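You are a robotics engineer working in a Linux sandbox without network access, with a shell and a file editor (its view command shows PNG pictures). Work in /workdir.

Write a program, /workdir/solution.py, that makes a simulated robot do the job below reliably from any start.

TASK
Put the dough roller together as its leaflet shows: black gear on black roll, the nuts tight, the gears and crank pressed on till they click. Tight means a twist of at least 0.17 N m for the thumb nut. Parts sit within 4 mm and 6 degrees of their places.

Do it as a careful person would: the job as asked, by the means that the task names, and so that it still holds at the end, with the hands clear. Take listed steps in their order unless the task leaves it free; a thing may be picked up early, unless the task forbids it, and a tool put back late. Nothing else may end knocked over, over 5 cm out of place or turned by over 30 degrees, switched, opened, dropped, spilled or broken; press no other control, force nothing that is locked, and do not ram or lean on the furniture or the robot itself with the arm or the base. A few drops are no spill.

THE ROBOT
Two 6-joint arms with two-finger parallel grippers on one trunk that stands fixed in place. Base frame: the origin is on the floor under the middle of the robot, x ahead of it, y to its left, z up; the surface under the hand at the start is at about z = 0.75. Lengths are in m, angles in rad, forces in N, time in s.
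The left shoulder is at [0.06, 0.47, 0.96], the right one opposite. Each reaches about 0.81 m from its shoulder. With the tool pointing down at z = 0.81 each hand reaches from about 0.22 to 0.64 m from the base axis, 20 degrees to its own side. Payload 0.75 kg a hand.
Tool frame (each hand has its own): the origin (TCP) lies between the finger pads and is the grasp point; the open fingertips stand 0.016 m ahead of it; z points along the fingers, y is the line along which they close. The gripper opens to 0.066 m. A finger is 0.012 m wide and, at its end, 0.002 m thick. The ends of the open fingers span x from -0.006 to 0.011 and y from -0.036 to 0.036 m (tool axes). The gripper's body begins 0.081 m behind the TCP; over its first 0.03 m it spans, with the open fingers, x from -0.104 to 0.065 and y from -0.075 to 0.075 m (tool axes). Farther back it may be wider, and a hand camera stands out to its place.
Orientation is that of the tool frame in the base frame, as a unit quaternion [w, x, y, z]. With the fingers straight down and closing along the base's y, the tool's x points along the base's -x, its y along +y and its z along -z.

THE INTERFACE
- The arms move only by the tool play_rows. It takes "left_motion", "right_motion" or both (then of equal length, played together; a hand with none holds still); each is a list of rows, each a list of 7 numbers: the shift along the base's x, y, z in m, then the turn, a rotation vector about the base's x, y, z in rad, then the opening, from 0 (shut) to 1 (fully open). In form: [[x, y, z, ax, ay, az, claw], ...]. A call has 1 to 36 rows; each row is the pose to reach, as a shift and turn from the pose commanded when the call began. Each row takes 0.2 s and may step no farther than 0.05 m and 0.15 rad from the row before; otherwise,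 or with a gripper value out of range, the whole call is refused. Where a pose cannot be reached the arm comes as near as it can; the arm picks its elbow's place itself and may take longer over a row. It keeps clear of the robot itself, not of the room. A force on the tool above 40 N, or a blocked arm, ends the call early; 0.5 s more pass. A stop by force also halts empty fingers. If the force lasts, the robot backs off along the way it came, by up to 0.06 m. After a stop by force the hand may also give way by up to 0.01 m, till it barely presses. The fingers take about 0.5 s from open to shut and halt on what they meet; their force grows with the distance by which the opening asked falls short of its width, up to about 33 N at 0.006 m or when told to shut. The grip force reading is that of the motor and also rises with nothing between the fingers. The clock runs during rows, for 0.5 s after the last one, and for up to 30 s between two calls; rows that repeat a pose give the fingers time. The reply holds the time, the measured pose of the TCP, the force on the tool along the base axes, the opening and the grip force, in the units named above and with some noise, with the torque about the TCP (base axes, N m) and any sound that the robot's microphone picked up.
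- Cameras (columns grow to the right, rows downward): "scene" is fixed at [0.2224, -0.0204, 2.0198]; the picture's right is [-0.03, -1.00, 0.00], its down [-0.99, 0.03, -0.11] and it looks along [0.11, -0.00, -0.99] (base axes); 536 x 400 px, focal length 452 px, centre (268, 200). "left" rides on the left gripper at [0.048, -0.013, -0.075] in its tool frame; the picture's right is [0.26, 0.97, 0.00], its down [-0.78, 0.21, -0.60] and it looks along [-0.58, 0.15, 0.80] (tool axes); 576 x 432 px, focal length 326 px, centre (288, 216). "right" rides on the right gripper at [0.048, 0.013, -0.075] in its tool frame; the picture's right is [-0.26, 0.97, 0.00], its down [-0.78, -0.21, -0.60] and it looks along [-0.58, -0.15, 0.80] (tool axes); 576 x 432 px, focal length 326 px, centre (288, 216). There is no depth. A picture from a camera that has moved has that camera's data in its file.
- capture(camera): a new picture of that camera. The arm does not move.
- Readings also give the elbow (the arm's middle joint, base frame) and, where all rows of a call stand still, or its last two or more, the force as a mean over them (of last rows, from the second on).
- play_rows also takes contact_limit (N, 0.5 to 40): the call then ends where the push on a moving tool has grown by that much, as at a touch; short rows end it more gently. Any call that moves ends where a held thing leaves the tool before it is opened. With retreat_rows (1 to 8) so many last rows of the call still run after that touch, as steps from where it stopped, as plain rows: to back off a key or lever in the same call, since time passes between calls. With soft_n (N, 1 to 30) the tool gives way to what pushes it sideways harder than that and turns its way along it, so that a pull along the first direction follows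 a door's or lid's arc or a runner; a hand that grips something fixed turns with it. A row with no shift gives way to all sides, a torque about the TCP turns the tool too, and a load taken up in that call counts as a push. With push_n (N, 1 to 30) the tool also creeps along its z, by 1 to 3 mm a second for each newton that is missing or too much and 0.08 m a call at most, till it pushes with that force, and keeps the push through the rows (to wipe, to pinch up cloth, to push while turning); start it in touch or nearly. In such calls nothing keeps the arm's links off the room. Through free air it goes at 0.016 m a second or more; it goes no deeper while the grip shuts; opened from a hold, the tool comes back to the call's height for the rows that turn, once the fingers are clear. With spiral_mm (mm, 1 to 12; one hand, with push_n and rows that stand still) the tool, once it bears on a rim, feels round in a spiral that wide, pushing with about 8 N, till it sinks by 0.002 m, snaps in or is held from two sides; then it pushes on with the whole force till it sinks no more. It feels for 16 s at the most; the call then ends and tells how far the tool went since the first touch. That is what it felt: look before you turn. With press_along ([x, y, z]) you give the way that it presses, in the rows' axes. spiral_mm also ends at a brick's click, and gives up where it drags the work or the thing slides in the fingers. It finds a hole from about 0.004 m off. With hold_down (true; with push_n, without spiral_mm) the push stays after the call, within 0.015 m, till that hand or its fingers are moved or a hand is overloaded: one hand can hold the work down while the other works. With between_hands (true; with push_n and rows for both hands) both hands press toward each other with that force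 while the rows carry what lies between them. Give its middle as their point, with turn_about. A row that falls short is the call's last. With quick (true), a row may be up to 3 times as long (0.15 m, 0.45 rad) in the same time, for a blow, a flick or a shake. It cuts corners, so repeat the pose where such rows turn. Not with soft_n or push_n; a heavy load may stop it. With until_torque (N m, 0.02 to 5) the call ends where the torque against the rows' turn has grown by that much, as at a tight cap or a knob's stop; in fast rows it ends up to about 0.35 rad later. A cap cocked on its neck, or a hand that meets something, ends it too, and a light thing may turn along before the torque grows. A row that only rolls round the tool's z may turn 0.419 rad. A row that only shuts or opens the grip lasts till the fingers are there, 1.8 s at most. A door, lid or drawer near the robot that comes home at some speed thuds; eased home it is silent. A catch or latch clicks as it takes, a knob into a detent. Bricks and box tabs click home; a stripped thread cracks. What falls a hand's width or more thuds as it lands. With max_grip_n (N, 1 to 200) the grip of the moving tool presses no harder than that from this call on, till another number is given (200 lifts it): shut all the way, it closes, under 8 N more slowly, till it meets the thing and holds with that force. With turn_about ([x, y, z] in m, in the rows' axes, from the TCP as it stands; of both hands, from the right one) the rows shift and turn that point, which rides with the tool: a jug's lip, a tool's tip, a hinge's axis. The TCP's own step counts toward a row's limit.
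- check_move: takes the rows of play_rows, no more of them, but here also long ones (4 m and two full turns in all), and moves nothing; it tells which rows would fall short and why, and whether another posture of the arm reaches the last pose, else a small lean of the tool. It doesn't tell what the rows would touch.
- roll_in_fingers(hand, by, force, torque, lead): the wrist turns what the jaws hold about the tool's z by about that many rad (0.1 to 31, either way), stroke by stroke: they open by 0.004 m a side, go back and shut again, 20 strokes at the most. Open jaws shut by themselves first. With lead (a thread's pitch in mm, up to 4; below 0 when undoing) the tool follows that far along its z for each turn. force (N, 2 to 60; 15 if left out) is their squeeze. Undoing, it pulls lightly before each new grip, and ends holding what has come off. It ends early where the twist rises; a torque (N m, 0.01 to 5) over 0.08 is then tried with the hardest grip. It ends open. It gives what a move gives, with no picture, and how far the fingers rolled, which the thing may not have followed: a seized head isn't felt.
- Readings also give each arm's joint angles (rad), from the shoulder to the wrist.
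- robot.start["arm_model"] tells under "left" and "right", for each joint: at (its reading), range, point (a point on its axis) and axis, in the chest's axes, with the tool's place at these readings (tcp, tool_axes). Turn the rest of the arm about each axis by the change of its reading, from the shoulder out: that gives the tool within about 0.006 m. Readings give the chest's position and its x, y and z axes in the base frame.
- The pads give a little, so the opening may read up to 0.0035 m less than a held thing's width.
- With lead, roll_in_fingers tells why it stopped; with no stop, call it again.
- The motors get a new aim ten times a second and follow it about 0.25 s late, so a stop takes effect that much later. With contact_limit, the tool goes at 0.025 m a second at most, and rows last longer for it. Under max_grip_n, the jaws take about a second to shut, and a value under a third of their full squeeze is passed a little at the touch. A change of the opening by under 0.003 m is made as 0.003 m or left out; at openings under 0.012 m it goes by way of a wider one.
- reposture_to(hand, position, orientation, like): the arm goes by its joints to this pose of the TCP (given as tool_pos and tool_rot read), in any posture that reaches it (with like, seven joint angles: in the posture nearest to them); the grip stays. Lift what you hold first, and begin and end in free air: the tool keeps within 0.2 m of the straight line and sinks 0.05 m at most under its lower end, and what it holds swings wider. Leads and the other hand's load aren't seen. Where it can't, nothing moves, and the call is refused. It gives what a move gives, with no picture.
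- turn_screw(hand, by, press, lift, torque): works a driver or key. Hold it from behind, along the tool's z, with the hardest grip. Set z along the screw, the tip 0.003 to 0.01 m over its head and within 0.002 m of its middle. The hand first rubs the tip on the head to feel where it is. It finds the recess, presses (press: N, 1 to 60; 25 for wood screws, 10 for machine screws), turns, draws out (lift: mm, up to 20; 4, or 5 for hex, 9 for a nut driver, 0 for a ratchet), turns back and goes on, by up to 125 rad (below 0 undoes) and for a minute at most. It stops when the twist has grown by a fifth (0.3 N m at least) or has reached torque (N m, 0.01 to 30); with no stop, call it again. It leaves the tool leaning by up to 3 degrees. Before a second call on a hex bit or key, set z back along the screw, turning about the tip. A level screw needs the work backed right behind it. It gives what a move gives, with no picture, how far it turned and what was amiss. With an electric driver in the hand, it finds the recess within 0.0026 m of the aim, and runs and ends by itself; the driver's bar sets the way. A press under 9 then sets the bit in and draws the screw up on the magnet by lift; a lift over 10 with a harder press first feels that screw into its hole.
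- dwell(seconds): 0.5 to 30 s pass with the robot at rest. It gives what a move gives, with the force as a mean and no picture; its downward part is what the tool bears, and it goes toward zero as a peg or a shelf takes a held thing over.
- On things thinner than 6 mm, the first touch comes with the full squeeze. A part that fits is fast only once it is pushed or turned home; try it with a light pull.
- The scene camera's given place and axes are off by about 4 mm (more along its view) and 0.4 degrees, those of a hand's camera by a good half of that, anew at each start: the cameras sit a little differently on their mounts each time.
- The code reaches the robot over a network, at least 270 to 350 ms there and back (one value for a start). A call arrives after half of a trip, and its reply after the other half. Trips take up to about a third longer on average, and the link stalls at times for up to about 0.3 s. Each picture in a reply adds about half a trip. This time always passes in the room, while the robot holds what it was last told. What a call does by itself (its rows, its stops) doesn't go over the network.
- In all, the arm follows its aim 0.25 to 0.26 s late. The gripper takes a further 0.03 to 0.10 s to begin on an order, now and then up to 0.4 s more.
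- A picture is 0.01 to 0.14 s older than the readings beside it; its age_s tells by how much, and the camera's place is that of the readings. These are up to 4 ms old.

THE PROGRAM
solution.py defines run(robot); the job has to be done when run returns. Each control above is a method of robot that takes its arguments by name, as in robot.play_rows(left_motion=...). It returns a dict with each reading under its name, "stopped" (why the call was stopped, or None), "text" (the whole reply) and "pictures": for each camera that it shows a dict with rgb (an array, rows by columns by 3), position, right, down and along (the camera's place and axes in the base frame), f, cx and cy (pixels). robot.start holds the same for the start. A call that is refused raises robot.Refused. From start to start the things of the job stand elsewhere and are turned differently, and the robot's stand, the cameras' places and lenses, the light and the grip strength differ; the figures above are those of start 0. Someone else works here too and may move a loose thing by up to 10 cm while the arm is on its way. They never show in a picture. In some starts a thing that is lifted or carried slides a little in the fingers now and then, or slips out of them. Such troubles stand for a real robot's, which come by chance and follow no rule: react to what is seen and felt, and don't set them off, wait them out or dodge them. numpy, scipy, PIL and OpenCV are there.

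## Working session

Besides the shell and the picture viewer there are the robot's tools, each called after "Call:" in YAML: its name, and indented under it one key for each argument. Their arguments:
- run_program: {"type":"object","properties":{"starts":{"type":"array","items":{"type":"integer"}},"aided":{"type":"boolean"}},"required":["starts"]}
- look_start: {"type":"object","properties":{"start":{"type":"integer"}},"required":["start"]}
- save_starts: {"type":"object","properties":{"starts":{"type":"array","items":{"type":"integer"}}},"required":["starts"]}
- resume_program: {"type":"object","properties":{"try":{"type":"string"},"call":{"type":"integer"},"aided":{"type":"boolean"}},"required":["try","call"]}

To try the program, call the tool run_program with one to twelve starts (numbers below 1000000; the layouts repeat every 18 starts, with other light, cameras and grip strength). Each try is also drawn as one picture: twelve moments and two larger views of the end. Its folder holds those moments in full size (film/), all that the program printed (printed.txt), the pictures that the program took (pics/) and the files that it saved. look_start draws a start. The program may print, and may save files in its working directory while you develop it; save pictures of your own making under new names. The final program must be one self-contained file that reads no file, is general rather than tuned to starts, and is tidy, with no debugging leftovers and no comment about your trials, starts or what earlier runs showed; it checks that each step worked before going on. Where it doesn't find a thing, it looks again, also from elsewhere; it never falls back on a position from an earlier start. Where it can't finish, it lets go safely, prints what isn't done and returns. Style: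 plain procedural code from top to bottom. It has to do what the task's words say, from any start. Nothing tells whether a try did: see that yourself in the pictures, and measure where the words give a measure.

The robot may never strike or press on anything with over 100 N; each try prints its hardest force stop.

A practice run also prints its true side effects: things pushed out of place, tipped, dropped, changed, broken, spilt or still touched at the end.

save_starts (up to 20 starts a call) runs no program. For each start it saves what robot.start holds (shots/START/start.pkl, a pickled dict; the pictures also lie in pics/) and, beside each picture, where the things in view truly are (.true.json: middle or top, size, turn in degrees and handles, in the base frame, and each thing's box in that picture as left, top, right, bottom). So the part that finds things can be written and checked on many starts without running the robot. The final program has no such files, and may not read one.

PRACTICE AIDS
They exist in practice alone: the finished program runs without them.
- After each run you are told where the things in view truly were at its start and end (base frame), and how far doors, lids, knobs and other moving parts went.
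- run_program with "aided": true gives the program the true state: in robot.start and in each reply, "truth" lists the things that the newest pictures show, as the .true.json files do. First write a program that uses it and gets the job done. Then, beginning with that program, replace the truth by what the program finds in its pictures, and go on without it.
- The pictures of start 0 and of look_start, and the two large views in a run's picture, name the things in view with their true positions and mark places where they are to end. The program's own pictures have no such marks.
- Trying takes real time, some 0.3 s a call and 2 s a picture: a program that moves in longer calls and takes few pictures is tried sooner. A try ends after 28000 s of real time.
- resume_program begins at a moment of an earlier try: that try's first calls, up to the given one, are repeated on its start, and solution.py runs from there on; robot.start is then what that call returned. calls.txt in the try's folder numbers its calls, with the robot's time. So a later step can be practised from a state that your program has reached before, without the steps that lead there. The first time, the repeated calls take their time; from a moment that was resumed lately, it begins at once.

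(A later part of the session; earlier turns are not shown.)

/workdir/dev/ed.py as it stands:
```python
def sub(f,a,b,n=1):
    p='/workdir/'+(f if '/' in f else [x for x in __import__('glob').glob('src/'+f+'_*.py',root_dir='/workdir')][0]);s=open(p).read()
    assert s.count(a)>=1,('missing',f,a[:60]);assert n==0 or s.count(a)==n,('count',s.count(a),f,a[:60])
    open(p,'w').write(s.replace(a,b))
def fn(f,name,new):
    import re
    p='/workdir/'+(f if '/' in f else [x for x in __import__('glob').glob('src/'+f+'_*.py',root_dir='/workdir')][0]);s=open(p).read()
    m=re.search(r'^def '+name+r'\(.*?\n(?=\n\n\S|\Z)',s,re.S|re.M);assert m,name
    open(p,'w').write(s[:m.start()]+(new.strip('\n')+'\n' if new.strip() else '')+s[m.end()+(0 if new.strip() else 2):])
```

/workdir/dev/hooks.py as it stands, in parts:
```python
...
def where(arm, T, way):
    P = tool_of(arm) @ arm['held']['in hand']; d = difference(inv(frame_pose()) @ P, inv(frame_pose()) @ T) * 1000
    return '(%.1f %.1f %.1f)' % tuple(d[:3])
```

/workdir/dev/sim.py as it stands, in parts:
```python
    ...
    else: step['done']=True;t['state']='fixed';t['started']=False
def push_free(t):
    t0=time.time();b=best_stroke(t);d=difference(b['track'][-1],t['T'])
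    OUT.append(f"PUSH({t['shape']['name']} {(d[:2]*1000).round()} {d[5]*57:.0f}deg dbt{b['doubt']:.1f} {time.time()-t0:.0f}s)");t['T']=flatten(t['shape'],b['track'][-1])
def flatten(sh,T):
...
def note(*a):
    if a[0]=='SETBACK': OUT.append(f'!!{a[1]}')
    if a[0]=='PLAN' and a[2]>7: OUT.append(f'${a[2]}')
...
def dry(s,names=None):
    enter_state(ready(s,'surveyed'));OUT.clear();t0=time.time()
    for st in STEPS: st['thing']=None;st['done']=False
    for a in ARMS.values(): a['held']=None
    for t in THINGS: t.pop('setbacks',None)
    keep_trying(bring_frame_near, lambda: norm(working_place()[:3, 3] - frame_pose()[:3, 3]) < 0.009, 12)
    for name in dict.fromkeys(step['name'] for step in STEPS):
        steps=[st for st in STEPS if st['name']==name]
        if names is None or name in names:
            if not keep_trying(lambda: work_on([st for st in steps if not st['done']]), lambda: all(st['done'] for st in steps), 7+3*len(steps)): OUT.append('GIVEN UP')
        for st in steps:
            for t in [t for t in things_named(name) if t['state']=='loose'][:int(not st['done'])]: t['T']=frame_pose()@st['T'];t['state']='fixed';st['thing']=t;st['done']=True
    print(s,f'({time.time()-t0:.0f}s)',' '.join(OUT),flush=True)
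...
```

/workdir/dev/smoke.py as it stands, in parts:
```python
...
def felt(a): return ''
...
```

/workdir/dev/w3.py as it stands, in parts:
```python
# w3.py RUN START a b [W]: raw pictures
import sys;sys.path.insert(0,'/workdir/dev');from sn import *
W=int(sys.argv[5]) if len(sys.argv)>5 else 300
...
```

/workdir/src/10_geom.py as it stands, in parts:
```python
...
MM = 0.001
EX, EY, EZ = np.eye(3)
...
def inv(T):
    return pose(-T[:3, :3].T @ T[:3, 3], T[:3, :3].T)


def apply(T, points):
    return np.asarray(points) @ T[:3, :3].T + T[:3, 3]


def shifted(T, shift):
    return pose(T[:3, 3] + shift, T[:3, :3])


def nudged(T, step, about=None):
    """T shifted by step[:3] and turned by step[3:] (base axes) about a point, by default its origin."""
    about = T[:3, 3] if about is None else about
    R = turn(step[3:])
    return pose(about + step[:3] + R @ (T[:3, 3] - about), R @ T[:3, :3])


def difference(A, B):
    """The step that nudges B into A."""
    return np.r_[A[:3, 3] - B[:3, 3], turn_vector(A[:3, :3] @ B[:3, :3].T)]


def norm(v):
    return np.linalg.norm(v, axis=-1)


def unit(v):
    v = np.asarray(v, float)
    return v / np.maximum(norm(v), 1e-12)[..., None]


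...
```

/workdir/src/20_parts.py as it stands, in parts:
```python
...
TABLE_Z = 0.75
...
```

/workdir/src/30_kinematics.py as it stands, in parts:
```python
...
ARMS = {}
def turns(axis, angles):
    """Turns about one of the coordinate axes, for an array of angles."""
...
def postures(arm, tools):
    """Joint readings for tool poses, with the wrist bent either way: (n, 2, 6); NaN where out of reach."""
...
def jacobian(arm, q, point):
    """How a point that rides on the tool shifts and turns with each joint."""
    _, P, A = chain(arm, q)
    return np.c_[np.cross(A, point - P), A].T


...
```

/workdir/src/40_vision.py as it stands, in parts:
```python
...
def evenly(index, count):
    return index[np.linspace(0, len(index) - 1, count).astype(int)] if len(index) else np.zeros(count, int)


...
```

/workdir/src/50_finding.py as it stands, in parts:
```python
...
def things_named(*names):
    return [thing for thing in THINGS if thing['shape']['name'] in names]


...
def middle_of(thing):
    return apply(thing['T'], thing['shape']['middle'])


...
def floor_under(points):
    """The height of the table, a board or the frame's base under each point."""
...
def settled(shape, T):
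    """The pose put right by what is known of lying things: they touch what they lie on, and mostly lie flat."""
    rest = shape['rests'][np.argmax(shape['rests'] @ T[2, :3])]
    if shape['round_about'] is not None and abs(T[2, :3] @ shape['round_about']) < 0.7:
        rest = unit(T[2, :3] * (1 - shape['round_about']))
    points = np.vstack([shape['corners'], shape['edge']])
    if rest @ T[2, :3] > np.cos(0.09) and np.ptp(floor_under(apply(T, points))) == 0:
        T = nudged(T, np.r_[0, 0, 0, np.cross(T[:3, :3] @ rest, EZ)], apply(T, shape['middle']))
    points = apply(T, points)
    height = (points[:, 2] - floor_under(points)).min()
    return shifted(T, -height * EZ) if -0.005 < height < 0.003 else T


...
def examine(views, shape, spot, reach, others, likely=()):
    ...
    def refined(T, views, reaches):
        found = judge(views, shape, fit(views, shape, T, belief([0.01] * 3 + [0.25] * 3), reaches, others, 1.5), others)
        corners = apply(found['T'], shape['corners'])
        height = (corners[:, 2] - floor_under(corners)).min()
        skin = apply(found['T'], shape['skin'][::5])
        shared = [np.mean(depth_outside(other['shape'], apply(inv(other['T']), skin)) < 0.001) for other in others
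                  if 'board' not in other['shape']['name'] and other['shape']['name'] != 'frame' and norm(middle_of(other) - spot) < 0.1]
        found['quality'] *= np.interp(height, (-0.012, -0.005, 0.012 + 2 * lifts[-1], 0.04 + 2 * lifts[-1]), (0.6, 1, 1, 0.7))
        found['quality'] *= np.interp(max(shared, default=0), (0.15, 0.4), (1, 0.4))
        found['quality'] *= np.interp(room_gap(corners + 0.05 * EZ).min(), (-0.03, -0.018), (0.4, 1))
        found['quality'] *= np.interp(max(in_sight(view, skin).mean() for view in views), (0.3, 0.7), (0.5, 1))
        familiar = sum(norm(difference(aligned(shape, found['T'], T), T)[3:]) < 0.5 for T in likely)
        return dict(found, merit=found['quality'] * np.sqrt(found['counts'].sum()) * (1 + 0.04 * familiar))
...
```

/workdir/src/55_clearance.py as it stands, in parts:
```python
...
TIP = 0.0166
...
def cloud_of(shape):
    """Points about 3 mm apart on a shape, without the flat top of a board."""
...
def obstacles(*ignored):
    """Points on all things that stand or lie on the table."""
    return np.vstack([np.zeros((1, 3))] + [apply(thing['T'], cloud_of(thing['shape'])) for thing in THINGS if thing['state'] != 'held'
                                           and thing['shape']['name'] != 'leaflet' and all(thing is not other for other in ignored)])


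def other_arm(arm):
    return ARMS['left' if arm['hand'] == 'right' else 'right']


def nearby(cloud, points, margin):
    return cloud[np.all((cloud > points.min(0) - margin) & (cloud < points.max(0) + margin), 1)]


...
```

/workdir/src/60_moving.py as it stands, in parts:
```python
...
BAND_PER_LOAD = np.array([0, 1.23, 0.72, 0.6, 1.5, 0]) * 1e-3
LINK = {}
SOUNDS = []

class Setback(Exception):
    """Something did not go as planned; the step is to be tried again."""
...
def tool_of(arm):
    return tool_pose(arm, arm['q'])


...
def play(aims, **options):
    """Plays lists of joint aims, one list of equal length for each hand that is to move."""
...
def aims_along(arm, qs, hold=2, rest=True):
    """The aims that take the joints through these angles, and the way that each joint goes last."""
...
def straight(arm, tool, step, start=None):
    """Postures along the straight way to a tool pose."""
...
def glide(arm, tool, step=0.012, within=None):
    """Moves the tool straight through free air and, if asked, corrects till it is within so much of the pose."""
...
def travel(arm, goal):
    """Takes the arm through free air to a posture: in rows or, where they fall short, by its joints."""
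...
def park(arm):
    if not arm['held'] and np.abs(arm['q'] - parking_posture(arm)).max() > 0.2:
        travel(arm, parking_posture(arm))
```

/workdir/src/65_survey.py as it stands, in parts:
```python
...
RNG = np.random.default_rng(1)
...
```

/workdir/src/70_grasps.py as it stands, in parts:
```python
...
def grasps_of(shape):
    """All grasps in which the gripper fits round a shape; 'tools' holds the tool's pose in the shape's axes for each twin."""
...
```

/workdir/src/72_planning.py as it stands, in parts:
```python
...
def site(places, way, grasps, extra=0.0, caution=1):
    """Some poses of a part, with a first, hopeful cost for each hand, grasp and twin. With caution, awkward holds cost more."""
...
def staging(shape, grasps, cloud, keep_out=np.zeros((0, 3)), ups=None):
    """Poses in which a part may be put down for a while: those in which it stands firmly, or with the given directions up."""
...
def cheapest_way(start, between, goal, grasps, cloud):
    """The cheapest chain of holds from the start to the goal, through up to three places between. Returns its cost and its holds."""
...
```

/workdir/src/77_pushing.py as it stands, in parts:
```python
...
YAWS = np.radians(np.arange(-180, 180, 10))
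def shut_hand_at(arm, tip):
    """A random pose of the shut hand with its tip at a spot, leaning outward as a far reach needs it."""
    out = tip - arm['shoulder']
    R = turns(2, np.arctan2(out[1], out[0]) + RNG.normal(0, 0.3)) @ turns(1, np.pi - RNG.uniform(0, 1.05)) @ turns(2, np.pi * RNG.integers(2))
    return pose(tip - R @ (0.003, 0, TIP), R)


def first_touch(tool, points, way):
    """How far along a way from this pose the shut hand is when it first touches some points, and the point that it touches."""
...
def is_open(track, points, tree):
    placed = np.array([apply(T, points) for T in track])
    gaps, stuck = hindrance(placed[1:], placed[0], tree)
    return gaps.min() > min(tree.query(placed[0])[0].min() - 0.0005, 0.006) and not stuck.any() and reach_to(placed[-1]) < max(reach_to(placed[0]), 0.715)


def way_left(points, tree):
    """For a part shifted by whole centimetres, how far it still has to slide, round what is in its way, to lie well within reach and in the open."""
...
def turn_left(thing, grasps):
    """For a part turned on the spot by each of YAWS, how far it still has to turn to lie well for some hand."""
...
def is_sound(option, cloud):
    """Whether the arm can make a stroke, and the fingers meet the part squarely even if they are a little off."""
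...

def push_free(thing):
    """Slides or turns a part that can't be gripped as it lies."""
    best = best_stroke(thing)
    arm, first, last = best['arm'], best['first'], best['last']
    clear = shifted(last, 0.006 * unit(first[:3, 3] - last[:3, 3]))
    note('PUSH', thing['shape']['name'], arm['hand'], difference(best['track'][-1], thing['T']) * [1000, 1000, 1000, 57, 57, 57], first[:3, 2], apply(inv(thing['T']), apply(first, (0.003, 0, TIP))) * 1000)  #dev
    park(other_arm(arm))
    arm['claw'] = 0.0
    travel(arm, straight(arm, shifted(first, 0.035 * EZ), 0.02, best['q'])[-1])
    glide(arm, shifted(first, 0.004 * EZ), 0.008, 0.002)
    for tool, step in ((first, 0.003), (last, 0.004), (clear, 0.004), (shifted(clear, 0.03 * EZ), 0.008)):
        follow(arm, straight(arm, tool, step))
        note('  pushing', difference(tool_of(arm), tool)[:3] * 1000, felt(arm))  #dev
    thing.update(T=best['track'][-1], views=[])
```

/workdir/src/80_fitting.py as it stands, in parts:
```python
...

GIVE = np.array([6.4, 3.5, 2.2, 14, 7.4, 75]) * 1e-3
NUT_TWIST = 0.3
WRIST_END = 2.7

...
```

```bash
cd /workdir && cp -r src bak/src_c15a && cat > /tmp/e1.py <<'EOF'
import sys
sys.path.insert(0,'/workdir/dev')
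from ed import *
sub('80',"GIVE = np.array([6.4, 3.5, 2.2, 14, 7.4, 75]) * 1e-3\n","")
sub('60',"LINK = {}\n","GIVE = np.array([6.4, 3.5, 2.2, 14, 7.4, 75]) * 1e-3\nLINK = {}\n")
fn('60','follow','''
def follow(arm, qs, learning=0.0, hold=2, force=np.zeros(3), **options):
    """Moves through some postures, one a row, bearing with a force on what the tool meets.
    A stretched arm lands by chance, so little is learnt from it."""
    aims, ways = aims_along(arm, qs, hold)
    reply = play({arm['hand']: aims + GIVE * (force @ jacobian(arm, arm['q'], tool_of(arm)[:3, 3])[:3])}, **options)
    if reply['stopped']:
        raise Setback(f"stopped: {reply['stopped']}")
    missing = np.clip(np.reshape(qs, (-1, 6))[-1] - arm['q'], -0.008, 0.008) * np.interp(arm['q'][2], (0.55, 0.8), (0.1, 1))
    arm['trim'] = np.clip(arm['trim'] + learning * missing * np.array([np.clip(-ways, 0, 1), np.clip(ways, 0, 1)]) ** 2, -0.02, 0.02)
    return reply
''')
fn('77','stroke','''
def stroke(arm, thing, points, feet, way, from_above):
    """A random stroke of the shut hand that slides a part this way: a push from behind, which turns it too, or a draw with the
    fingertips bearing on it from above. Returns the hand's poses, the part's track and how doubtful it is; None if it is of no use."""
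    tip, toward = points[RNG.integers(len(points))], -EZ if from_above else unit(way)
    tool = shut_hand_at(arm, tip)
    if tip[2] < floor_under(tip[None])[0] + (0.002 if from_above else 0.005) or not np.isfinite(postures(arm, tool)).any():
        return None
    near = nearby(points, tip[None], 0.04)
    distance, touch = first_touch(tool, near, toward)
    if touch is None or from_above and norm(touch - tip - toward * distance) > 0.006:
        return None
    foot = touch + unit(way) * 0.6 * (touch[2] - floor_under(touch[None])[0])
    tipping = max(0.004 - cv2.pointPolygonTest(feet, tuple(foot[:2] / MM), True) * MM, 0)
    spread, track = 0.85 * feet.reshape(-1, 2).std(0) * MM, [thing['T']]
    for share in np.arange(6) / 6:
        lever_arm = (touch + share * way - apply(track[-1], thing['shape']['middle'])) * (1, 1, 0) * (not from_above)
        swing = np.cross(lever_arm, way / 6) / (spread @ spread + lever_arm @ lever_arm)
        track.append(nudged(track[-1], np.r_[way / 6, swing], touch + share * way))
    turned, tool = difference(track[-1], track[0])[5], shifted(tool, toward * distance)
    errors = np.array([np.cross(unit(way), EZ), unit(way)]) * 0.006 if from_above else np.array([np.cross(toward, EZ), 0.6 * EZ]) * 0.004
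    if abs(turned) < 1.1:
        return dict(arm=arm, touching=tool, first=shifted(tool, -0.008 * toward), last=shifted(tool, way), toward=toward,
                    force=(2.5 * unit(way) - 5 * EZ) * from_above, track=np.array(track), turned=turned,
                    doubt=150 * tipping + 0.5 * abs(turned) + (0.3 + 4 * norm(way) if from_above else 8 * norm(way)),
                    misses=lambda: np.array([first_touch(shifted(tool, error), near, toward)[0] for error in np.vstack([errors, -errors])]))
''')
fn('77','best_stroke','''
def strokes_for(thing, cloud):
    """Many strokes that slide a part along an open way, those with the most gain and the least doubt first."""
    shape, tree, options = thing['shape'], cKDTree(cloud), []
    points = apply(thing['T'], cloud_of(shape))
    heights = points[:, 2] - floor_under(points)
    feet = cv2.convexHull((points[heights < heights.min() + 0.003, :2] / MM).astype(np.float32))
    left, to_turn = way_left(evenly(points, 100), tree), turn_left(thing, grasps_of(shape))
    arms = [arm for arm in ARMS.values() if norm((points - arm['shoulder'])[:, :2]).min() < 0.75]
    for arm, from_above in [(arm, k % 3 == 0) for arm in arms for k in range(3600)]:
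        way = turns(2, RNG.uniform(0, 2 * np.pi))[0] * RNG.uniform(0.02, 0.11 if from_above else 0.085)
        option = stroke(arm, thing, points, feet, way, from_above)
        if option and is_open(option['track'], evenly(cloud_of(shape), 150), tree):
            shift = apply(option['track'][-1], shape['middle']) - middle_of(thing)
            gain = np.clip(left[30, 30] - ndimage.map_coordinates(left, 30 + 100 * shift[:2, None], order=1)[0], -0.04, norm(shift))
            gain += 0.1 * (np.interp(0, YAWS, to_turn) - np.interp(option['turned'], YAWS, to_turn))
            options.append(dict(option, gain=gain, doubt=option['doubt'] - 25 * gain))
    return sorted(options, key=lambda option: option['doubt'])[:500]


def best_stroke(thing):
    """The stroke after which a part is easy to pick up or, if it takes more than one, that with the most gain."""
    cloud, grasps = obstacles(thing), grasps_of(thing['shape'])
    options = strokes_for(thing, cloud)
    onward = next((option for option in options if is_sound(option, cloud)), None)
    if not onward:
        raise Setback(f"no way to take hold of the {thing['shape']['name']}")
    ends = site([option['track'][-1] for option in options], -0.045 * EZ, grasps, np.array([option['doubt'] for option in options]))
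    goal = staging(thing['shape'], grasps, cloud)
    while True:
        cost, holds = cheapest_way(ends, None, goal, grasps, cloud)
        note('  strokes', len(options), round(float(cost), 1), round(onward['gain'] * 1000), round(onward['doubt'], 1))  #dev
        if not holds or cost > 8 and onward['gain'] > 0.025:
            return onward
        if is_sound(options[holds[0]['place']], cloud):
            return options[holds[0]['place']]
        ends['least'][holds[0]['place']] = np.inf
''')
fn('77','push_free','''
def push_free(thing):
    """Slides or turns a part that can't be gripped as it lies."""
    best = best_stroke(thing)
    arm, first, last = best['arm'], best['first'], best['last']
    clear = shifted(last, -0.006 * best['toward'])
    note('PUSH', thing['shape']['name'], arm['hand'], 'drag' * bool(best['force'].any()), difference(best['track'][-1], thing['T']) * [1000, 1000, 1000, 57, 57, 57], first[:3, 2], apply(inv(thing['T']), apply(first, (0.003, 0, TIP))) * 1000)  #dev
    park(other_arm(arm))
    arm['claw'] = 0.0
    travel(arm, straight(arm, shifted(first, 0.035 * EZ), 0.02, best['q'])[-1])
    glide(arm, shifted(first, 0.004 * EZ), 0.008, 0.002)
    for tool, step, bearing in ((first, 0.003, 0), (best['touching'], 0.003, 1), (last, 0.004, 1), (clear, 0.004, 0), (shifted(clear, 0.03 * EZ), 0.008, 0)):
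        follow(arm, straight(arm, tool, step), force=bearing * best['force'])
        note('  pushing', difference(tool_of(arm), tool)[:3] * 1000, felt(arm))  #dev
    thing.update(T=best['track'][-1], views=[])
''')
EOF
python3 /tmp/e1.py && cat build.sh && sed -n 1,30p dev/y3.py && cat dev/w12.py | head -30
```

```text
#!/bin/bash
# ./build.sh [dev script]  -> solution.py
cd /workdir; if [ -n "$1" ]; then cat src/*.py dev/hooks.py "$@" > solution.py; else cat src/*.py | grep -v '#dev$' > solution.py; fi; python3 -m py_compile solution.py && wc -l solution.py
exec(open('dev/lib.py').read());LOUD[0]=0
def ready(s,tag='ready'):
    for run in (21,20,19) if s<18 else (25,):
        try: L=[l for l in stream(run,s) if l.get('tag')==tag]
        except IndexError: continue
        if L: return L[0]
if __name__=='__main__':
  ims=[]
  for s in range(18):
    l=ready(s,'surveyed');enter_state(l);out=f'{s:2d}'
    for nm in ('guard','chute'):
        for t in things_named(nm):
            c=middle_of(t);r=c-ARMS['left']['shoulder'];x=t['T'][:3,0]
            out+=f" | {nm} {(c*1000).round()} d {norm(r[:2]):.2f} up {t['T'][2,:3].round(1)} x-to-radial {np.degrees(np.arccos(abs(unit(r[:2])@unit(x[:2])))):.0f}"
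    print(out)
    im=np.full((300,420,3),255,np.uint8);f=lambda p:np.c_[(0.72-p[:,1])*300,(1.02-p[:,0])*330].astype(int)
    for t in THINGS:
        col={'guard':(0,160,255),'chute':(255,0,0),'frame':(120,120,0),'nut':(0,0,0),'block':(0,200,200),'cover':(0,0,255)}.get(t['shape']['name'],(150,150,150))
        P=f(apply(t['T'],t['shape']['corners']));cv2.polylines(im,[cv2.convexHull(P)],True,col,1)
        if 'board' in t['shape']['name']:
            for so in t['shape']['solids'][1:]: cv2.polylines(im,[cv2.convexHull(f(apply(t['T'],so.reshape(-1,3))))],True,col,1)
    for a in ARMS.values():
        for r in (0.555,0.7): cv2.polylines(im,[f(a['shoulder'][:2]+circle(r,sides=90))],True,(200,230,200),1)
    cv2.line(im,*[tuple(int(v) for v in p) for p in f(np.array([[TABLE['near'],TABLE['right']],[TABLE['near'],TABLE['right']+1.2]]))],(0,0,0))
    cv2.putText(im,str(s),(5,20),0,0.6,(0,0,0),2);ims.append(im[20:290])
  cv2.imwrite('pics/m.png',np.vstack([np.hstack((ims+[ims[0]*0]*2)[k:k+4]) for k in range(0,20,4)]))
exec(open('dev/lib.py').read());LOUD[0]=0
def at(run,s,c): 
    L=[l for l in stream(run,s) if 'state' in l and l.get('call',1e9)<=c];p=[l for l in L if 'pic' in l]
    S={}
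    for h in ('left','right'):
        l=[l for l in p if l['cam']==h][2];v=view_at(l);S[h]=dict(v,image=None)
    enter_state(L[-1] if c<1e8 else stream(run,s)[-1])
    for h in S: ARMS[h]['sample view']=S[h]
def why(arm,thing):
    points=marks_of(thing);spot=points.mean(0);radius=norm(points-spot).max()
    a=viewpoints(arm,spot,(0.11+0.8*radius,0.16+1.6*radius),(32,82),-1,1600)
    c=clearance(arm,a,OPEN,obstacles()[::4]) if len(a) else np.zeros(0)
    ok=a[c>0.016]
    print(thing['shape']['name'],arm['hand'],spot,'reachable',len(a),'clear',len(ok),'routes',[route(arm,q,OPEN) is not None for q in ok[:3]],'own clearance',clearance(arm,arm['q'],OPEN,obstacles())*1000)
if __name__=='__main__':
  for s,name in ((0,'nut'),(8,'nut'),(6,'crank')):
    at(19,s,1e9);t=min([t for t in things_named(name) if t['state']=='loose'],key=lambda t:norm(middle_of(t)-(0.28,0,0.76)))
    print(s,[a['q'] for a in ARMS.values()])
    for arm in ARMS.values(): why(arm,t)
  for s,c in ((4,199),(4,780),(5,454),(6,201),(6,879)):
    at(19,s,c);arm=[a for a in ARMS.values() if a['held']][0];why(other_arm(arm),arm['held'])
```

```bash
cd /workdir && ls runs | grep -E "^0(25|26)" | tr '\n' ' ' && sed -i 's/else (25,)/else (26,25)/' dev/y3.py && python3 - <<'EOF'
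s=open('/workdir/dev/sim.py').read()
s=s.replace('''OUT.append(f"PUSH({t['shape']['name']}''','''OUT.append(f"{'DRAG' if b['force'].any() else 'PUSH'}({t['shape']['name']}''')
s=s.replace("""    if a[0]=='SETBACK'""","""    if a[0]=='  strokes' and not OUT[-1].startswith('['): OUT.append(f'[{a[1]} c{a[2]} g{a[3]}]')
    if a[0]=='SETBACK'""")
s=s.replace("OUT.clear();t0","OUT.clear();OUT.append('');t0")
open('/workdir/dev/sim.py','w').write(s)
EOF
(timeout 550 python3 dev/sim.py 27 2 7 guard > /tmp/o1 2>&1 &  timeout 550 python3 dev/sim.py 30 0 11 guard > /tmp/o2 2>&1; wait; cat /tmp/o1 /tmp/o2)
```

```text
025_start18 025_start19 025_start20 025_start22 025_start24 025_start25 025_start27 025_start28 025_start30 025_start31 025_start32 025_start35 026_start20 026_start21 026_start23 026_start25 026_start26 026_start27 026_start29 026_start30 026_start31 026_start33 026_start34 026_start36 27 (99s)  block.r0:0>0v FRAME $inf [132 cinf g70] DRAG(guard [-51. -48.] 0deg dbt-1.2 10s) $inf [489 c4.4 g0] PUSH(guard [-3. 25.] -10deg dbt0.3 26s) $inf [499 c7.0 g108] DRAG(guard [-61. -89.] 0deg dbt-2.0 21s) $inf [500 c-0.3 g88] DRAG(guard [-16. -90.] 0deg dbt-1.5 35s) guard.r17:5>70
2 (9s)  block.r0:0>0v nut.r0:0>0v FRAME $inf chute.l1:15>46v $14.7 guard.l8:20>20v guard.l11:5>70
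7 (20s)  FRAME $inf [500 c2.0 g52] PUSH(guard [-60.  21.] 12deg dbt0.1 18s) guard.l11:5>70
/workdir/src/77_pushing.py:42: RuntimeWarning: invalid value encountered in divide
  swing = np.cross(lever_arm, way / 6) / (spread @ spread + lever_arm @ lever_arm)
numpy/linalg/_linalg.py:2431: RuntimeWarning: invalid value encountered in det
  r = _umath_linalg.det(a, signature=signature)
Traceback (most recent call last):
  File "/workdir/dev/sim.py", line 49, in <module>
    for s in [int(a) for a in sys.argv[1:] if a.isdigit()]: dry(s,names)
                                                            ~~~^^^^^^^^^
  File "/workdir/dev/sim.py", line 43, in dry
    if not keep_trying(lambda: work_on([st for st in steps if not st['done']]), lambda: all(st['done'] for st in steps), 7+3*len(steps)): OUT.append('GIVEN UP')
           ~~~~~~~~~~~^^^^^^^^^^^^^^^^^^^^^^^^^^^^^^^^^^^^^^^^^^^^^^^^^^^^^^^^^^^^^^^^^^^^^^^^^^^^^^^^^^^^^^^^^^^^^^^^^^^^^^^^^^^^^^^^^^
  File "/workdir/src/90_job.py", line 143, in keep_trying
    task()
    ~~~~^^
  File "/workdir/dev/sim.py", line 43, in <lambda>
    if not keep_trying(lambda: work_on([st for st in steps if not st['done']]), lambda: all(st['done'] for st in steps), 7+3*len(steps)): OUT.append('GIVEN UP')
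                               ~~~~~~~^^^^^^^^^^^^^^^^^^^^^^^^^^^^^^^^^^^^^^^^
  File "/workdir/src/90_job.py", line 83, in work_on
    return make_room(thing, steps)
  File "/workdir/src/90_job.py", line 36, in make_room
    return put_aside(thing, apply(frame_pose(), FOOTPRINT), TOPPLES[thing['shape']['name']]) if is_overturned(thing) else push_free(thing)
                                                                                                                          ~~~~~~~~~^^^^^^^
  File "/workdir/dev/sim.py", line 18, in push_free
    t0=time.time();b=best_stroke(t);d=difference(b['track'][-1],t['T'])
                     ~~~~~~~~~~~^^^
  File "/workdir/src/77_pushing.py", line 121, in best_stroke
    options = strokes_for(thing, cloud)
  File "/workdir/src/77_pushing.py", line 109, in strokes_for
    option = stroke(arm, thing, points, feet, way, from_above)
  File "/workdir/src/77_pushing.py", line 44, in stroke
    turned, tool = difference(track[-1], track[0])[5], shifted(tool, toward * distance)
                   ~~~~~~~~~~^^^^^^^^^^^^^^^^^^^^^
  File "/workdir/src/10_geom.py", line 48, in difference
    return np.r_[A[:3, 3] - B[:3, 3], turn_vector(A[:3, :3] @ B[:3, :3].T)]
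                                      ~~~~~~~~~~~^^^^^^^^^^^^^^^^^^^^^^^^^
  File "/workdir/src/10_geom.py", line 18, in turn_vector
    return Rotation.from_matrix(R).as_rotvec()
           ~~~~~~~~~~~~~~~~~~~~^^^
  File "scipy/spatial/transform/_rotation.pyx", line 1159, in scipy.spatial.transform._rotation.Rotation.from_matrix
numpy.linalg.LinAlgError: SVD did not converge
```

```bash
cd /workdir && cat > /tmp/e2.py <<'EOF'
import sys
sys.path.insert(0,'/workdir/dev')
from ed import *
fn('50','floor_under','''
def floor_under(points, inset=0.0):
    """The height of the table, a board or the frame's base under each point. With an inset, the boards' rims don't count."""
    height = np.full(np.shape(points)[:-1], TABLE_Z)
    for thing in things_named('rack board', 'gear board', 'frame'):
        corner = thing['shape']['solids'][0].max((0, 1))
        height[np.all(np.abs(apply(inv(thing['T']), points)[..., :2]) < corner[:2] - inset, -1)] = TABLE_Z + corner[2]
    return height


def heights_of(points):
    """How high the points of a lying thing are over what it lies on. One that seems to cut into a board's rim lies beside it."""
    heights = points[:, 2] - floor_under(points)
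    return np.where(heights < -0.003, points[:, 2] - floor_under(points, 0.004), heights)
''')
sub('50',"""    if rest @ T[2, :3] > np.cos(0.09) and np.ptp(floor_under(apply(T, points))) == 0:
        T = nudged(T, np.r_[0, 0, 0, np.cross(T[:3, :3] @ rest, EZ)], apply(T, shape['middle']))
    points = apply(T, points)
    height = (points[:, 2] - floor_under(points)).min()
""","""    if rest @ T[2, :3] > np.cos(0.09) and np.ptp(apply(T, points)[:, 2] - heights_of(apply(T, points))) < 0.001:
        T = nudged(T, np.r_[0, 0, 0, np.cross(T[:3, :3] @ rest, EZ)], apply(T, shape['middle']))
    height = heights_of(apply(T, points)).min()
""")
sub('50',"height = (corners[:, 2] - floor_under(corners)).min()","height = heights_of(corners).min()")
sub('77',"heights = points[:, 2] - floor_under(points)","heights = heights_of(points)")
sub('77',"(spread @ spread + lever_arm @ lever_arm)","(spread @ spread + lever_arm @ lever_arm + 1e-5)")
EOF
python3 /tmp/e2.py && grep -n "floor_under" src/*.py | cut -c1-170 && sed -n '/^def scan/,/^def /p' src/40_vision.py && cat dev/z4.py && grep -n "rests\|tilts" src/20_parts.py src/10_geom.py src/40_vision.py | cut -c1-220
```

```text
src/50_finding.py:30:def floor_under(points, inset=0.0):
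src/50_finding.py:41:    heights = points[:, 2] - floor_under(points)
src/50_finding.py:42:    return np.where(heights < -0.003, points[:, 2] - floor_under(points, 0.004), heights)
src/50_finding.py:189:    floor, likely = floor_under(spot[None])[0], list(likely) + rack_places(shape['name'])
src/55_clearance.py:33:    gap = np.minimum.reduce([points[..., 2] - floor_under(points), points[..., 1] - TABLE['right'] - 0.002,
src/72_planning.py:68:    floors = floor_under(ring)
src/75_handling.py:79:        thing.update(state='loose', started=False, views=[], T=shifted(T, -EZ * (corners[:, 2] - floor_under(corners)).min()))
src/77_pushing.py:31:    if tip[2] < floor_under(tip[None])[0] + (0.002 if from_above else 0.005) or not np.isfinite(postures(arm, tool)).any():
src/77_pushing.py:37:    foot = touch + unit(way) * 0.6 * (touch[2] - floor_under(touch[None])[0])
src/77_pushing.py:56:    climbing = floor_under(placed + 0.002 * unit(placed - start + 1e-9)) > np.maximum(start[:, 2] - 0.001, floor_under(start) + 0.001)
def scan(view, shape, guesses, reach, count):
    """The best of many guessed poses, each tried at all shifts across the line of sight up to reach: [(score, pose)]."""
    eye = view['T'][:3, 3]
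    middles = guesses[:, :3, :] @ np.r_[shape['middle'], 1]
    along, distance = unit(middles.mean(0) - eye), norm(middles - eye).min()
    across = unit(np.cross(view['T'][:3, 1], along))
    pixel = max(distance / view['f'], shape['radius'] / (28 if shape['radius'] < 0.1 else 60))
    shift = int(reach / pixel) + 1
    half = int(1.3 * shape['radius'] / pixel) + 4
    near = dict(T=pose(eye, np.c_[across, np.cross(along, across), along]), f=distance / pixel, centre=np.full(2, half + shift))
    maps = evidence_maps(view, near, 2 * (half + shift) + 1, shape['tint'])
    windows = np.lib.stride_tricks.sliding_window_view(maps, (2 * shift + 1,) * 2, (1, 2))
    weight = 0.3 if shape['tint'] in ('steel', 'white') else 0.6
    weights = np.r_[[1 / 90] * 90, [weight / 40] * 40, [-weight / 30] * 30].astype(np.float32)
    directions = np.argmax(np.einsum('nji,nj->ni', guesses[:, :3, :3], eye - middles) @ DIRECTIONS.T, 1)
    found = []
    for direction in np.unique(directions):
        batch = guesses[directions == direction]
        uv = project(near, probes(shape, direction) @ np.swapaxes(batch[:, :3, :3], 1, 2) + batch[:, None, :3, 3])[0]
        ways = uv[:, 160:] - uv[:, :90]
        channels = np.c_[np.round(np.arctan2(ways[..., 1], ways[..., 0]) / (np.pi / 8)).astype(int) % 8, np.full((len(batch), 70), 8)]
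        corners = np.clip(np.round(uv[:, :160]).astype(int) - shift, 0, 2 * half)
        for T, channel, corner in zip(batch, channels, corners):
            scores = weights @ windows[channel, corner[:, 1], corner[:, 0]].reshape(160, -1)
            found.append((scores.max(), T, np.array(divmod(scores.argmax(), 2 * shift + 1))[::-1] - shift))
    best = []
    for score, T, offset in sorted(found, key=lambda f: -f[0])[:40 * count]:
        T = nudged(T, np.r_[0, 0, 0, np.cross(along, unit(near['T'][:3, :3] @ np.r_[offset / near['f'], 1]))], eye)
        if len(best) < count and all(mismatch(shape, T, other) > 4 * pixel for _, other in best):
            best.append((score, T))
    return best


def aligned(shape, T, like):
# raw pictures by (start,call) pairs
exec(open('dev/w12.py').read().split("if __name__")[0])
run=int(sys.argv[1]);ims=[];lab=[];S={}
for a in sys.argv[2:]:
    s,c=map(int,a.split(':'))
    if s not in S:S[s]=[l for l in stream(run,s) if 'pic' in l]
    l=[l for l in S[s] if l['call']<=c][-1];im=cv2.imdecode(l['pic']['rgb'],1);ims.append(cv2.resize(im,(384,288),interpolation=cv2.INTER_AREA));lab.append(a)
grid(ims,cols=4,labels=lab)
src/20_parts.py:12:def define(name, solids, colours, spacing, holes=(), rests=(EZ,), tilts=(), yaw_step=10, round_about=None, twofold=False):
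src/20_parts.py:13:    """rests: which way is up when the thing lies still; tilts: by how many degrees it may lean from there."""
src/20_parts.py:14:    KINDS[name] = dict(make_shape(solids, spacing, holes, colours), name=name, rests=unit(rests), tilts=tilts,
src/20_parts.py:38:    define('tray', [prism(2, ring(3.8), 0, 1)] + walls + rims, 'steel', 3, tilts=(8, 16), yaw_step=6, twofold=True)
src/20_parts.py:43:           'yellow', 1.5, rests=(EZ, EX, -EZ), tilts=(13, 26), twofold=True)
src/20_parts.py:47:                      rod(0, 5, -81.7, -83, end_radius=3.7)], [colour] + ['steel'] * 4, 2.5, tilts=(8,), yaw_step=4, round_about=EX)
src/20_parts.py:49:    define('bar', [box(-8, 8, -55, 55, 0, 8), box(-6, 6, -20, 20, 8, 20)], 'teal', 1.5, rests=(EZ, EX, -EZ), tilts=(10, 20),
src/20_parts.py:53:           rests=(EZ, EX, -EZ, (5, 0, 4.2)), tilts=(20,), yaw_step=15, round_about=EZ)
src/20_parts.py:56:        define(colour + ' gear', [rod(0, radius, 0, 12), rod(0, radius - 6.95, 12, 24.2)], colour, 1.2, rests=(EZ, EX, -EX), tilts=(20,),
src/20_parts.py:61:    define('cover', cover + mirrored([box(-15.7, 15.7, 36.5, 39, 0, 94)], 1), 'red', 2.5, rests=(EZ, EX, -EX, EY, -EY), tilts=(12,))
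src/20_parts.py:64:           holes=[(0, 5.2, 20.5, (0, 0), 1), (0, 5.2, 0, (0, 0), -1)], rests=(EY, -EY), tilts=(12, 24))
src/20_parts.py:68:           rests=((0, -52, 24), EY, -EZ, EZ), tilts=(12, 24))
src/20_parts.py:73:           'steel', 2.5, rests=((0, -72.2, 29.5), (0, 42.7, 23.4), (0, 29.5, -56.5), EZ), tilts=(12, 24))
```

```bash
cd /workdir && cat src/65_survey.py && cat dev/lib.py
```

```text
# ---------------------------------------------------------------- looking round

RNG = np.random.default_rng(1)
SIGHTINGS = []
SPOT_IN_PICTURE = unit([0, -0.25, 1])


def viewpoints(arm, targets, distances, steepness, margin, tries=600, lowest=0):
    """Random postures in which the hand's camera looks at one of the targets from free air."""
    azimuth, elevation = RNG.uniform(0, 2 * np.pi, tries), np.radians(RNG.uniform(*steepness, tries))
    R = turns(2, azimuth) @ turns(1, np.pi / 2 + elevation) @ turns(2, RNG.uniform(0, 2 * np.pi, tries))
    eyes = np.reshape(targets, (-1, 3))[RNG.integers(np.size(targets) // 3, size=tries)] - R[:, :, 2] * RNG.uniform(*distances, (tries, 1))
    tools = poses(eyes, R @ upright_turn(SPOT_IN_PICTURE)) @ inv(arm['mount'])
    qs = postures(arm, tools[(tools[:, 2, :] @ np.c_[hand_points(OPEN), np.ones(120)].T).min(1) > lowest]).reshape(-1, 6)
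    qs = qs[(np.abs(qs[:, 4]) > 0.3) & (np.abs(qs[:, 3]) < 1.9) & (qs[:, 2] > 0.45)][:tries // 4]
    return qs[clearance(arm, qs, OPEN, obstacles()[::4]) > margin] if len(qs) else qs


def joint_distance(qs, q):
    return norm((qs - q) * (2, 2, 1.5, 1, 1.5, 0.6))


def visit(arm, qs):
    """Takes a picture from each posture that can be reached, the nearest first."""
    views, qs = [], list(qs)
    park(other_arm(arm))
    while qs:
        try:
            travel(arm, qs.pop(int(joint_distance(np.array(qs), arm['q']).argmin())))
            views.append(look(arm['hand']))
        except Setback:
            pass
    return views


def sharpness_over(view, cells):
    rays = view['T'][:3, 3] - cells
    return in_sight(view, cells) * np.minimum(0.36 / norm(rays), 1) ** 2 * unit(rays)[:, 2] ** 2


def sweep(arm, cells, wanted, count):
    """Pictures that between them show these cells of the table; wanted tells how much each cell still needs."""
    park(other_arm(arm))
    qs = viewpoints(arm, cells, (0.3, 0.42), (55, 90), 0.025, 1500, 0.93)
    if not len(qs):
        return []
    covers = np.array([sharpness_over(dict(arm['sample view'], T=T), cells) for T in tool_pose(arm, qs) @ arm['mount']])
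    chosen = []
    for _ in range(count):
        best = np.argmax(covers @ wanted)
        chosen.append(qs[best])
        wanted *= 1 - 0.75 * covers[best]
        covers[joint_distance(qs, qs[best]) < 0.6] = 0
    return visit(arm, chosen)


def table_cells():
    cells = MAP[::8, ::8].reshape(-1, 3).astype(float)
    return cells[on_table(cells, 0) & (cells[:, 0] < TABLE['near'] + 0.53) & (cells[:, 1] < TABLE['right'] + 1.13)]


def survey():
    """Finds the frame and what stands round it, calibrates both arms on them and returns pictures of the whole table."""
    for arm in ARMS.values():
        reposture(arm, resting_aim(arm, arm['q']) - (0, 0.15, 0, 0, 0, 0))
        reposture(arm, resting_aim(arm, parking_posture(arm)))
    scene = look('scene')
    TABLE.update(right=-0.75)
    frame = find_landmark(scene, 'frame', clues([scene], KINDS['frame'], 1, (), 0.07)[0], 0.06, 36)
    for name, offset, reach in (('rack board', (0, 0.29, 0), 0.11), ('gear board', (0, -0.35, 0), 0.11), ('leaflet', (0.29, -0.04, 0), 0.12)):
        find_landmark(scene, name, frame['T'][:3, 3] + offset, reach, 26)
    TABLE.update(right=-0.56)
    views = [scene]
    sightings = sightings_of(frame, views, fit(views, frame['shape'], frame['T'], belief(LYING_FLAT), (3, 2), doubt=3))
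    for arm in ARMS.values():
        qs = viewpoints(arm, middle_of(frame), (0.27, 0.36), (42, 90), 0.028, 2000, 0.96)
        chosen = [qs[joint_distance(qs, arm['q']).argmin()]]
        while len(chosen) < 6:
            chosen.append(qs[np.min([joint_distance(qs, q) for q in chosen], 0).argmax()])
        seen = visit(arm, chosen)
        find_mount(arm, seen)
        arm['sample view'] = dict(seen[0], image=None, joints=dict(seen[0]['joints']))
        sightings += [sighting for view in seen for sighting in sight_frame(frame, view)]
        views += seen
    calibrate(sightings, views)
    find_table(views)
    cells = table_cells()
    wanted = np.prod([1 - 0.5 * sharpness_over(view, cells) for view in views], 0)
    for arm, count in ((ARMS['right'], 7), (ARMS['left'], 4)):
        views += sweep(arm, cells, wanted, count)
    for reaches in ((8, 6, 4, 3, 2), (3, 2)):
        sightings = []
        for thing in things_named('frame', 'rack board', 'gear board'):
            sightings += sightings_of(thing, views, fit(views, thing['shape'], thing['T'], belief(LYING_FLAT), reaches, all_but(thing), 3))
        calibrate(sightings, views)
    find_table(views)
    SIGHTINGS.extend(sightings)
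    return views


def look_round(centre=None, radius=0.0):
    """New pictures of the whole table, or of what lies within a radius of a spot."""
    cells = table_cells()
    cells = cells if centre is None else cells[norm(cells - centre) < radius]
    wanted, views = np.ones(len(cells)), []
    for arm in ARMS.values() if centre is None else [nearer_arm(centre)]:
        arm['claw'] = 1.0
        views += sweep(arm, cells, wanted, 6 if centre is None else 4) if len(cells) else []
    return views


PARTS = {'cover': 1, 'guard': 1, 'block': 2, 'bar': 2, 'idler roll': 1, 'drive roll': 1, 'black gear': 1, 'white gear': 1, 'crank': 1,
         'nut': 4, 'tray': 1, 'chute': 1}


def take_stock(views, least):
    """Adds the parts that the views show to the known things. Returns the names of those still missing."""
    for name, count in PARTS.items():
        missing = count - len(things_named(name))
        for found in find(views, name, missing) if missing else ():
            note('stock', name, round(found['quality'], 2), truth_error(KINDS[name], found['T']))  #dev
            if found['quality'] > least:
                THINGS.append(dict(shape=KINDS[name], T=settled(KINDS[name], found['T']), state='loose', views=[]))
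    return [name for name, count in PARTS.items() if len(things_named(name)) < count]


def nearer_arm(spot):
    return min(ARMS.values(), key=lambda arm: norm(spot - arm['shoulder']))


def close_views(arm, points, count, others, taken=()):
    """Pictures of some points from near by, each from another side than the pictures already taken."""
    spot = points.mean(0)
    radius = norm(points - spot).max()
    park(other_arm(arm))
    arm['claw'] = 1.0
    for farther in (0, 0.06, 0.12):
        qs = viewpoints(arm, spot, (0.11 + 0.8 * radius + farther, 0.16 + 1.6 * radius + farther), (32, 82), 0.016, 1600)
        if len(qs) > 12:
            break
    qs = qs[np.argsort(joint_distance(qs, arm['q']))[:50]]
    cameras = tool_pose(arm, qs) @ arm['mount']
    rays = cameras[:, :3, 3] - spot
    merits = np.array([unblocked(dict(arm['sample view'], T=T), points, others).mean() ** 2 for T in cameras]) / norm(rays)
    merits *= (0.5 + unit(rays)[:, 2]) / (1 + 0.15 * joint_distance(qs, arm['q']))
    sides, chosen = [unit(view['T'][:3, 3] - spot) for view in taken], []
    while len(chosen) < min(count, len(qs)):
        k = np.argmax(merits * np.prod([np.minimum(norm(unit(rays) - side) / 0.7, 1) for side in sides], 0))
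        chosen.append(qs[k])
        sides.append(unit(rays[k]))
    return visit(arm, chosen)


def marks_of(thing):
    return apply(thing['T'], thing['shape']['edge'][evenly(np.arange(len(thing['shape']['edge'])), 24)])


def inspect(thing):
    """Looks closely at a loose part to learn how it lies. If it is no longer there, it is searched for."""
    shape, others = thing['shape'], all_but(thing)
    for attempt in range(4):
        arm, views = nearer_arm(middle_of(thing)), []
        for count in (2, 1):
            views += close_views(arm, marks_of(thing), count, others, views)
            found = examine(views, shape, middle_of(thing), 0.008 + 0.3 * shape['radius'], others, [thing['T']])
            note('inspect', shape['name'], round(found['quality'], 2), found['quality'] and truth_error(shape, found['T']))  #dev
            found['quality'] and snap('inspect', found['views'], shape, found['seen'])  #dev
            if not 0.25 < found['quality'] < 0.6:
                break
        if found['quality'] > 0.45 - 0.03 * attempt:
            thing.update(T=settled(shape, found['T']), views=found['views'])
            return
        search(thing, look_round(middle_of(thing), 0.14) if attempt == 0 else look_round())
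    raise Setback(f"the {shape['name']} is not to be found")


def search(thing, views):
    """Looks for a part that is no longer where it was."""
    for found in find(views, thing['shape']['name'], 1, all_but(thing)):
        note('search', thing['shape']['name'], round(found['quality'], 2), truth_error(thing['shape'], found['T']))  #dev
        if found['quality'] > 0.3:
            thing['T'] = settled(thing['shape'], found['T'])
            thing.pop('way', None)
import sys,glob,time,pickle; sys.path.insert(0,'/workdir/dev')
for f in sorted(glob.glob('/workdir/src/*.py')): exec(compile(open(f).read(),f,'exec'))
from lg import load,grid
np.set_printoptions(precision=2,suppress=True,linewidth=170)
def show(view,items,sc=1,size=None,centre=None,others=(),cols=((255,0,255),(0,255,0),(0,200,255))):
    im=np.clip((view['image']/15.)**2-8,0,255);im=(255*(im/255)**0.8).astype(np.uint8)
    im[view['free']==0]=im[view['free']==0]*[1,0.8,0.8]
    if size is None: o=np.zeros(2);size=im.shape[1::-1]
    else:
        if centre is None: centre=project(view,apply(items[0][1],items[0][0]['middle']))[0]
        o=np.array(centre)-np.array(size)/2
    im=cv2.warpAffine(im,np.array([[sc,0,-o[0]*sc],[0,sc,-o[1]*sc]]),(int(size[0]*sc),int(size[1]*sc)),flags=cv2.INTER_CUBIC)
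    for it in items:
        sh,T=it[:2];idx=edges_in_view(view,sh,T,[t for t in others if t['T'] is not T])[0]
        if len(idx)==0: continue
        for p in (project(view,apply(T,sh['edge'][idx]))[0]-o)*sc: cv2.circle(im,tuple(int(x) for x in np.round(p*16)),int(8+3*min(sc,2)),cols[it[2] if len(it)>2 else 0],-1,cv2.LINE_AA,4)
    return im
def views11(n):
    L=load(f'/workdir/runs/011_start{n}/log.pkl');CASTS.clear();THINGS.clear();set_up_arms(L[0]['start']);return L
def view_of(l):
    take_readings(l['read']);return make_view(l['cam'],l['pic'])
def calibrated(n):
    L=views11(n);c,s,T=pickle.load(open(f'/workdir/dev/cal{n}.pkl','rb'));SCENE_CALIBRATION[:]=s
    for h in c: ARMS[h]['calibration'],ARMS[h]['mount']=c[h]
    V=[view_of(l) for l in L[1:]]
    for v,l in zip(V,L[1:]): v['tag']=l['tag'];v['l']=l
    return V,T
def rect(V,T,lo,hi,z,sc=2,step=20):
    # best-view mosaic on plane z of frame T (mm); picture right=+x, up=+y
    a=np.arange(lo[0],hi[0],1/sc);b=np.arange(hi[1],lo[1],-1/sc)
    P=apply(T,np.insert(np.stack(np.meshgrid(a,b),-1),2,z,axis=2)*MM);best=np.zeros(P.shape[:2]);out=np.zeros(P.shape,np.uint8)
    for v in V:
        uv,d=project(v,P);r=v['T'][:3,3]-P;w=in_sight(v,P)*v['f']/norm(r)*unit(r)[...,2]**4
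        im=pixels(v['image'],uv);out[w>best]=im[w>best];best=np.maximum(best,w)
    out=(255*(np.clip((out/15.)**2-8,0,255)/255)**0.8).astype(np.uint8)
    for x in np.arange(np.ceil(lo[0]/step)*step,hi[0],step):
        for y in np.arange(np.ceil(lo[1]/step)*step,hi[1],step): cv2.circle(out,(int((x-lo[0])*sc),int((hi[1]-y)*sc)),1,(255,0,255),-1)
        if x%(2*step)==0: cv2.putText(out,f'{x:.0f}',(int((x-lo[0])*sc)-10,out.shape[0]-3),0,0.35,(0,0,255),1,cv2.LINE_AA)
    for y in np.arange(np.ceil(lo[1]/step)*step,hi[1],step):
        if y%(2*step)==0: cv2.putText(out,f'{y:.0f}',(1,int((hi[1]-y)*sc)+4),0,0.35,(0,0,255),1,cv2.LINE_AA)
    return out
def flat(x,y,yaw=-90,z=0.75): return pose((x,y,z),turn(EZ*np.radians(yaw)))
from sn import stream
def enter_state(l):
    s=l['state'];SCENE_CALIBRATION[:]=s['scene'];TABLE.update(s['table']);CASTS.clear();CASTS.update(s['casts']);THINGS.clear()
    for t in s['things']: THINGS.append(dict(t,shape=KINDS[t['name']],views=[]))
    for h,a in s['arms'].items():
        ARMS[h]=dict(a);ARMS[h]['held']=next((t for t,k in zip(THINGS,s['held'][h]) if k),None)
    for step,k in zip(STEPS,s.get('steps',[])): step['thing']=None if k is None else THINGS[k]
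    for step,k in zip(STEPS,s.get('done',[])): step['done']=k
def view_at(l):
    enter_state(l);return make_view(l['cam'],dict(l['pic'],rgb=cv2.imdecode(l['pic']['rgb'],1)))
def note(*a): print(*a) if LOUD[0] else None
LOUD=[1]
def snap(*a): pass
def truth_error(*a): return ''
```

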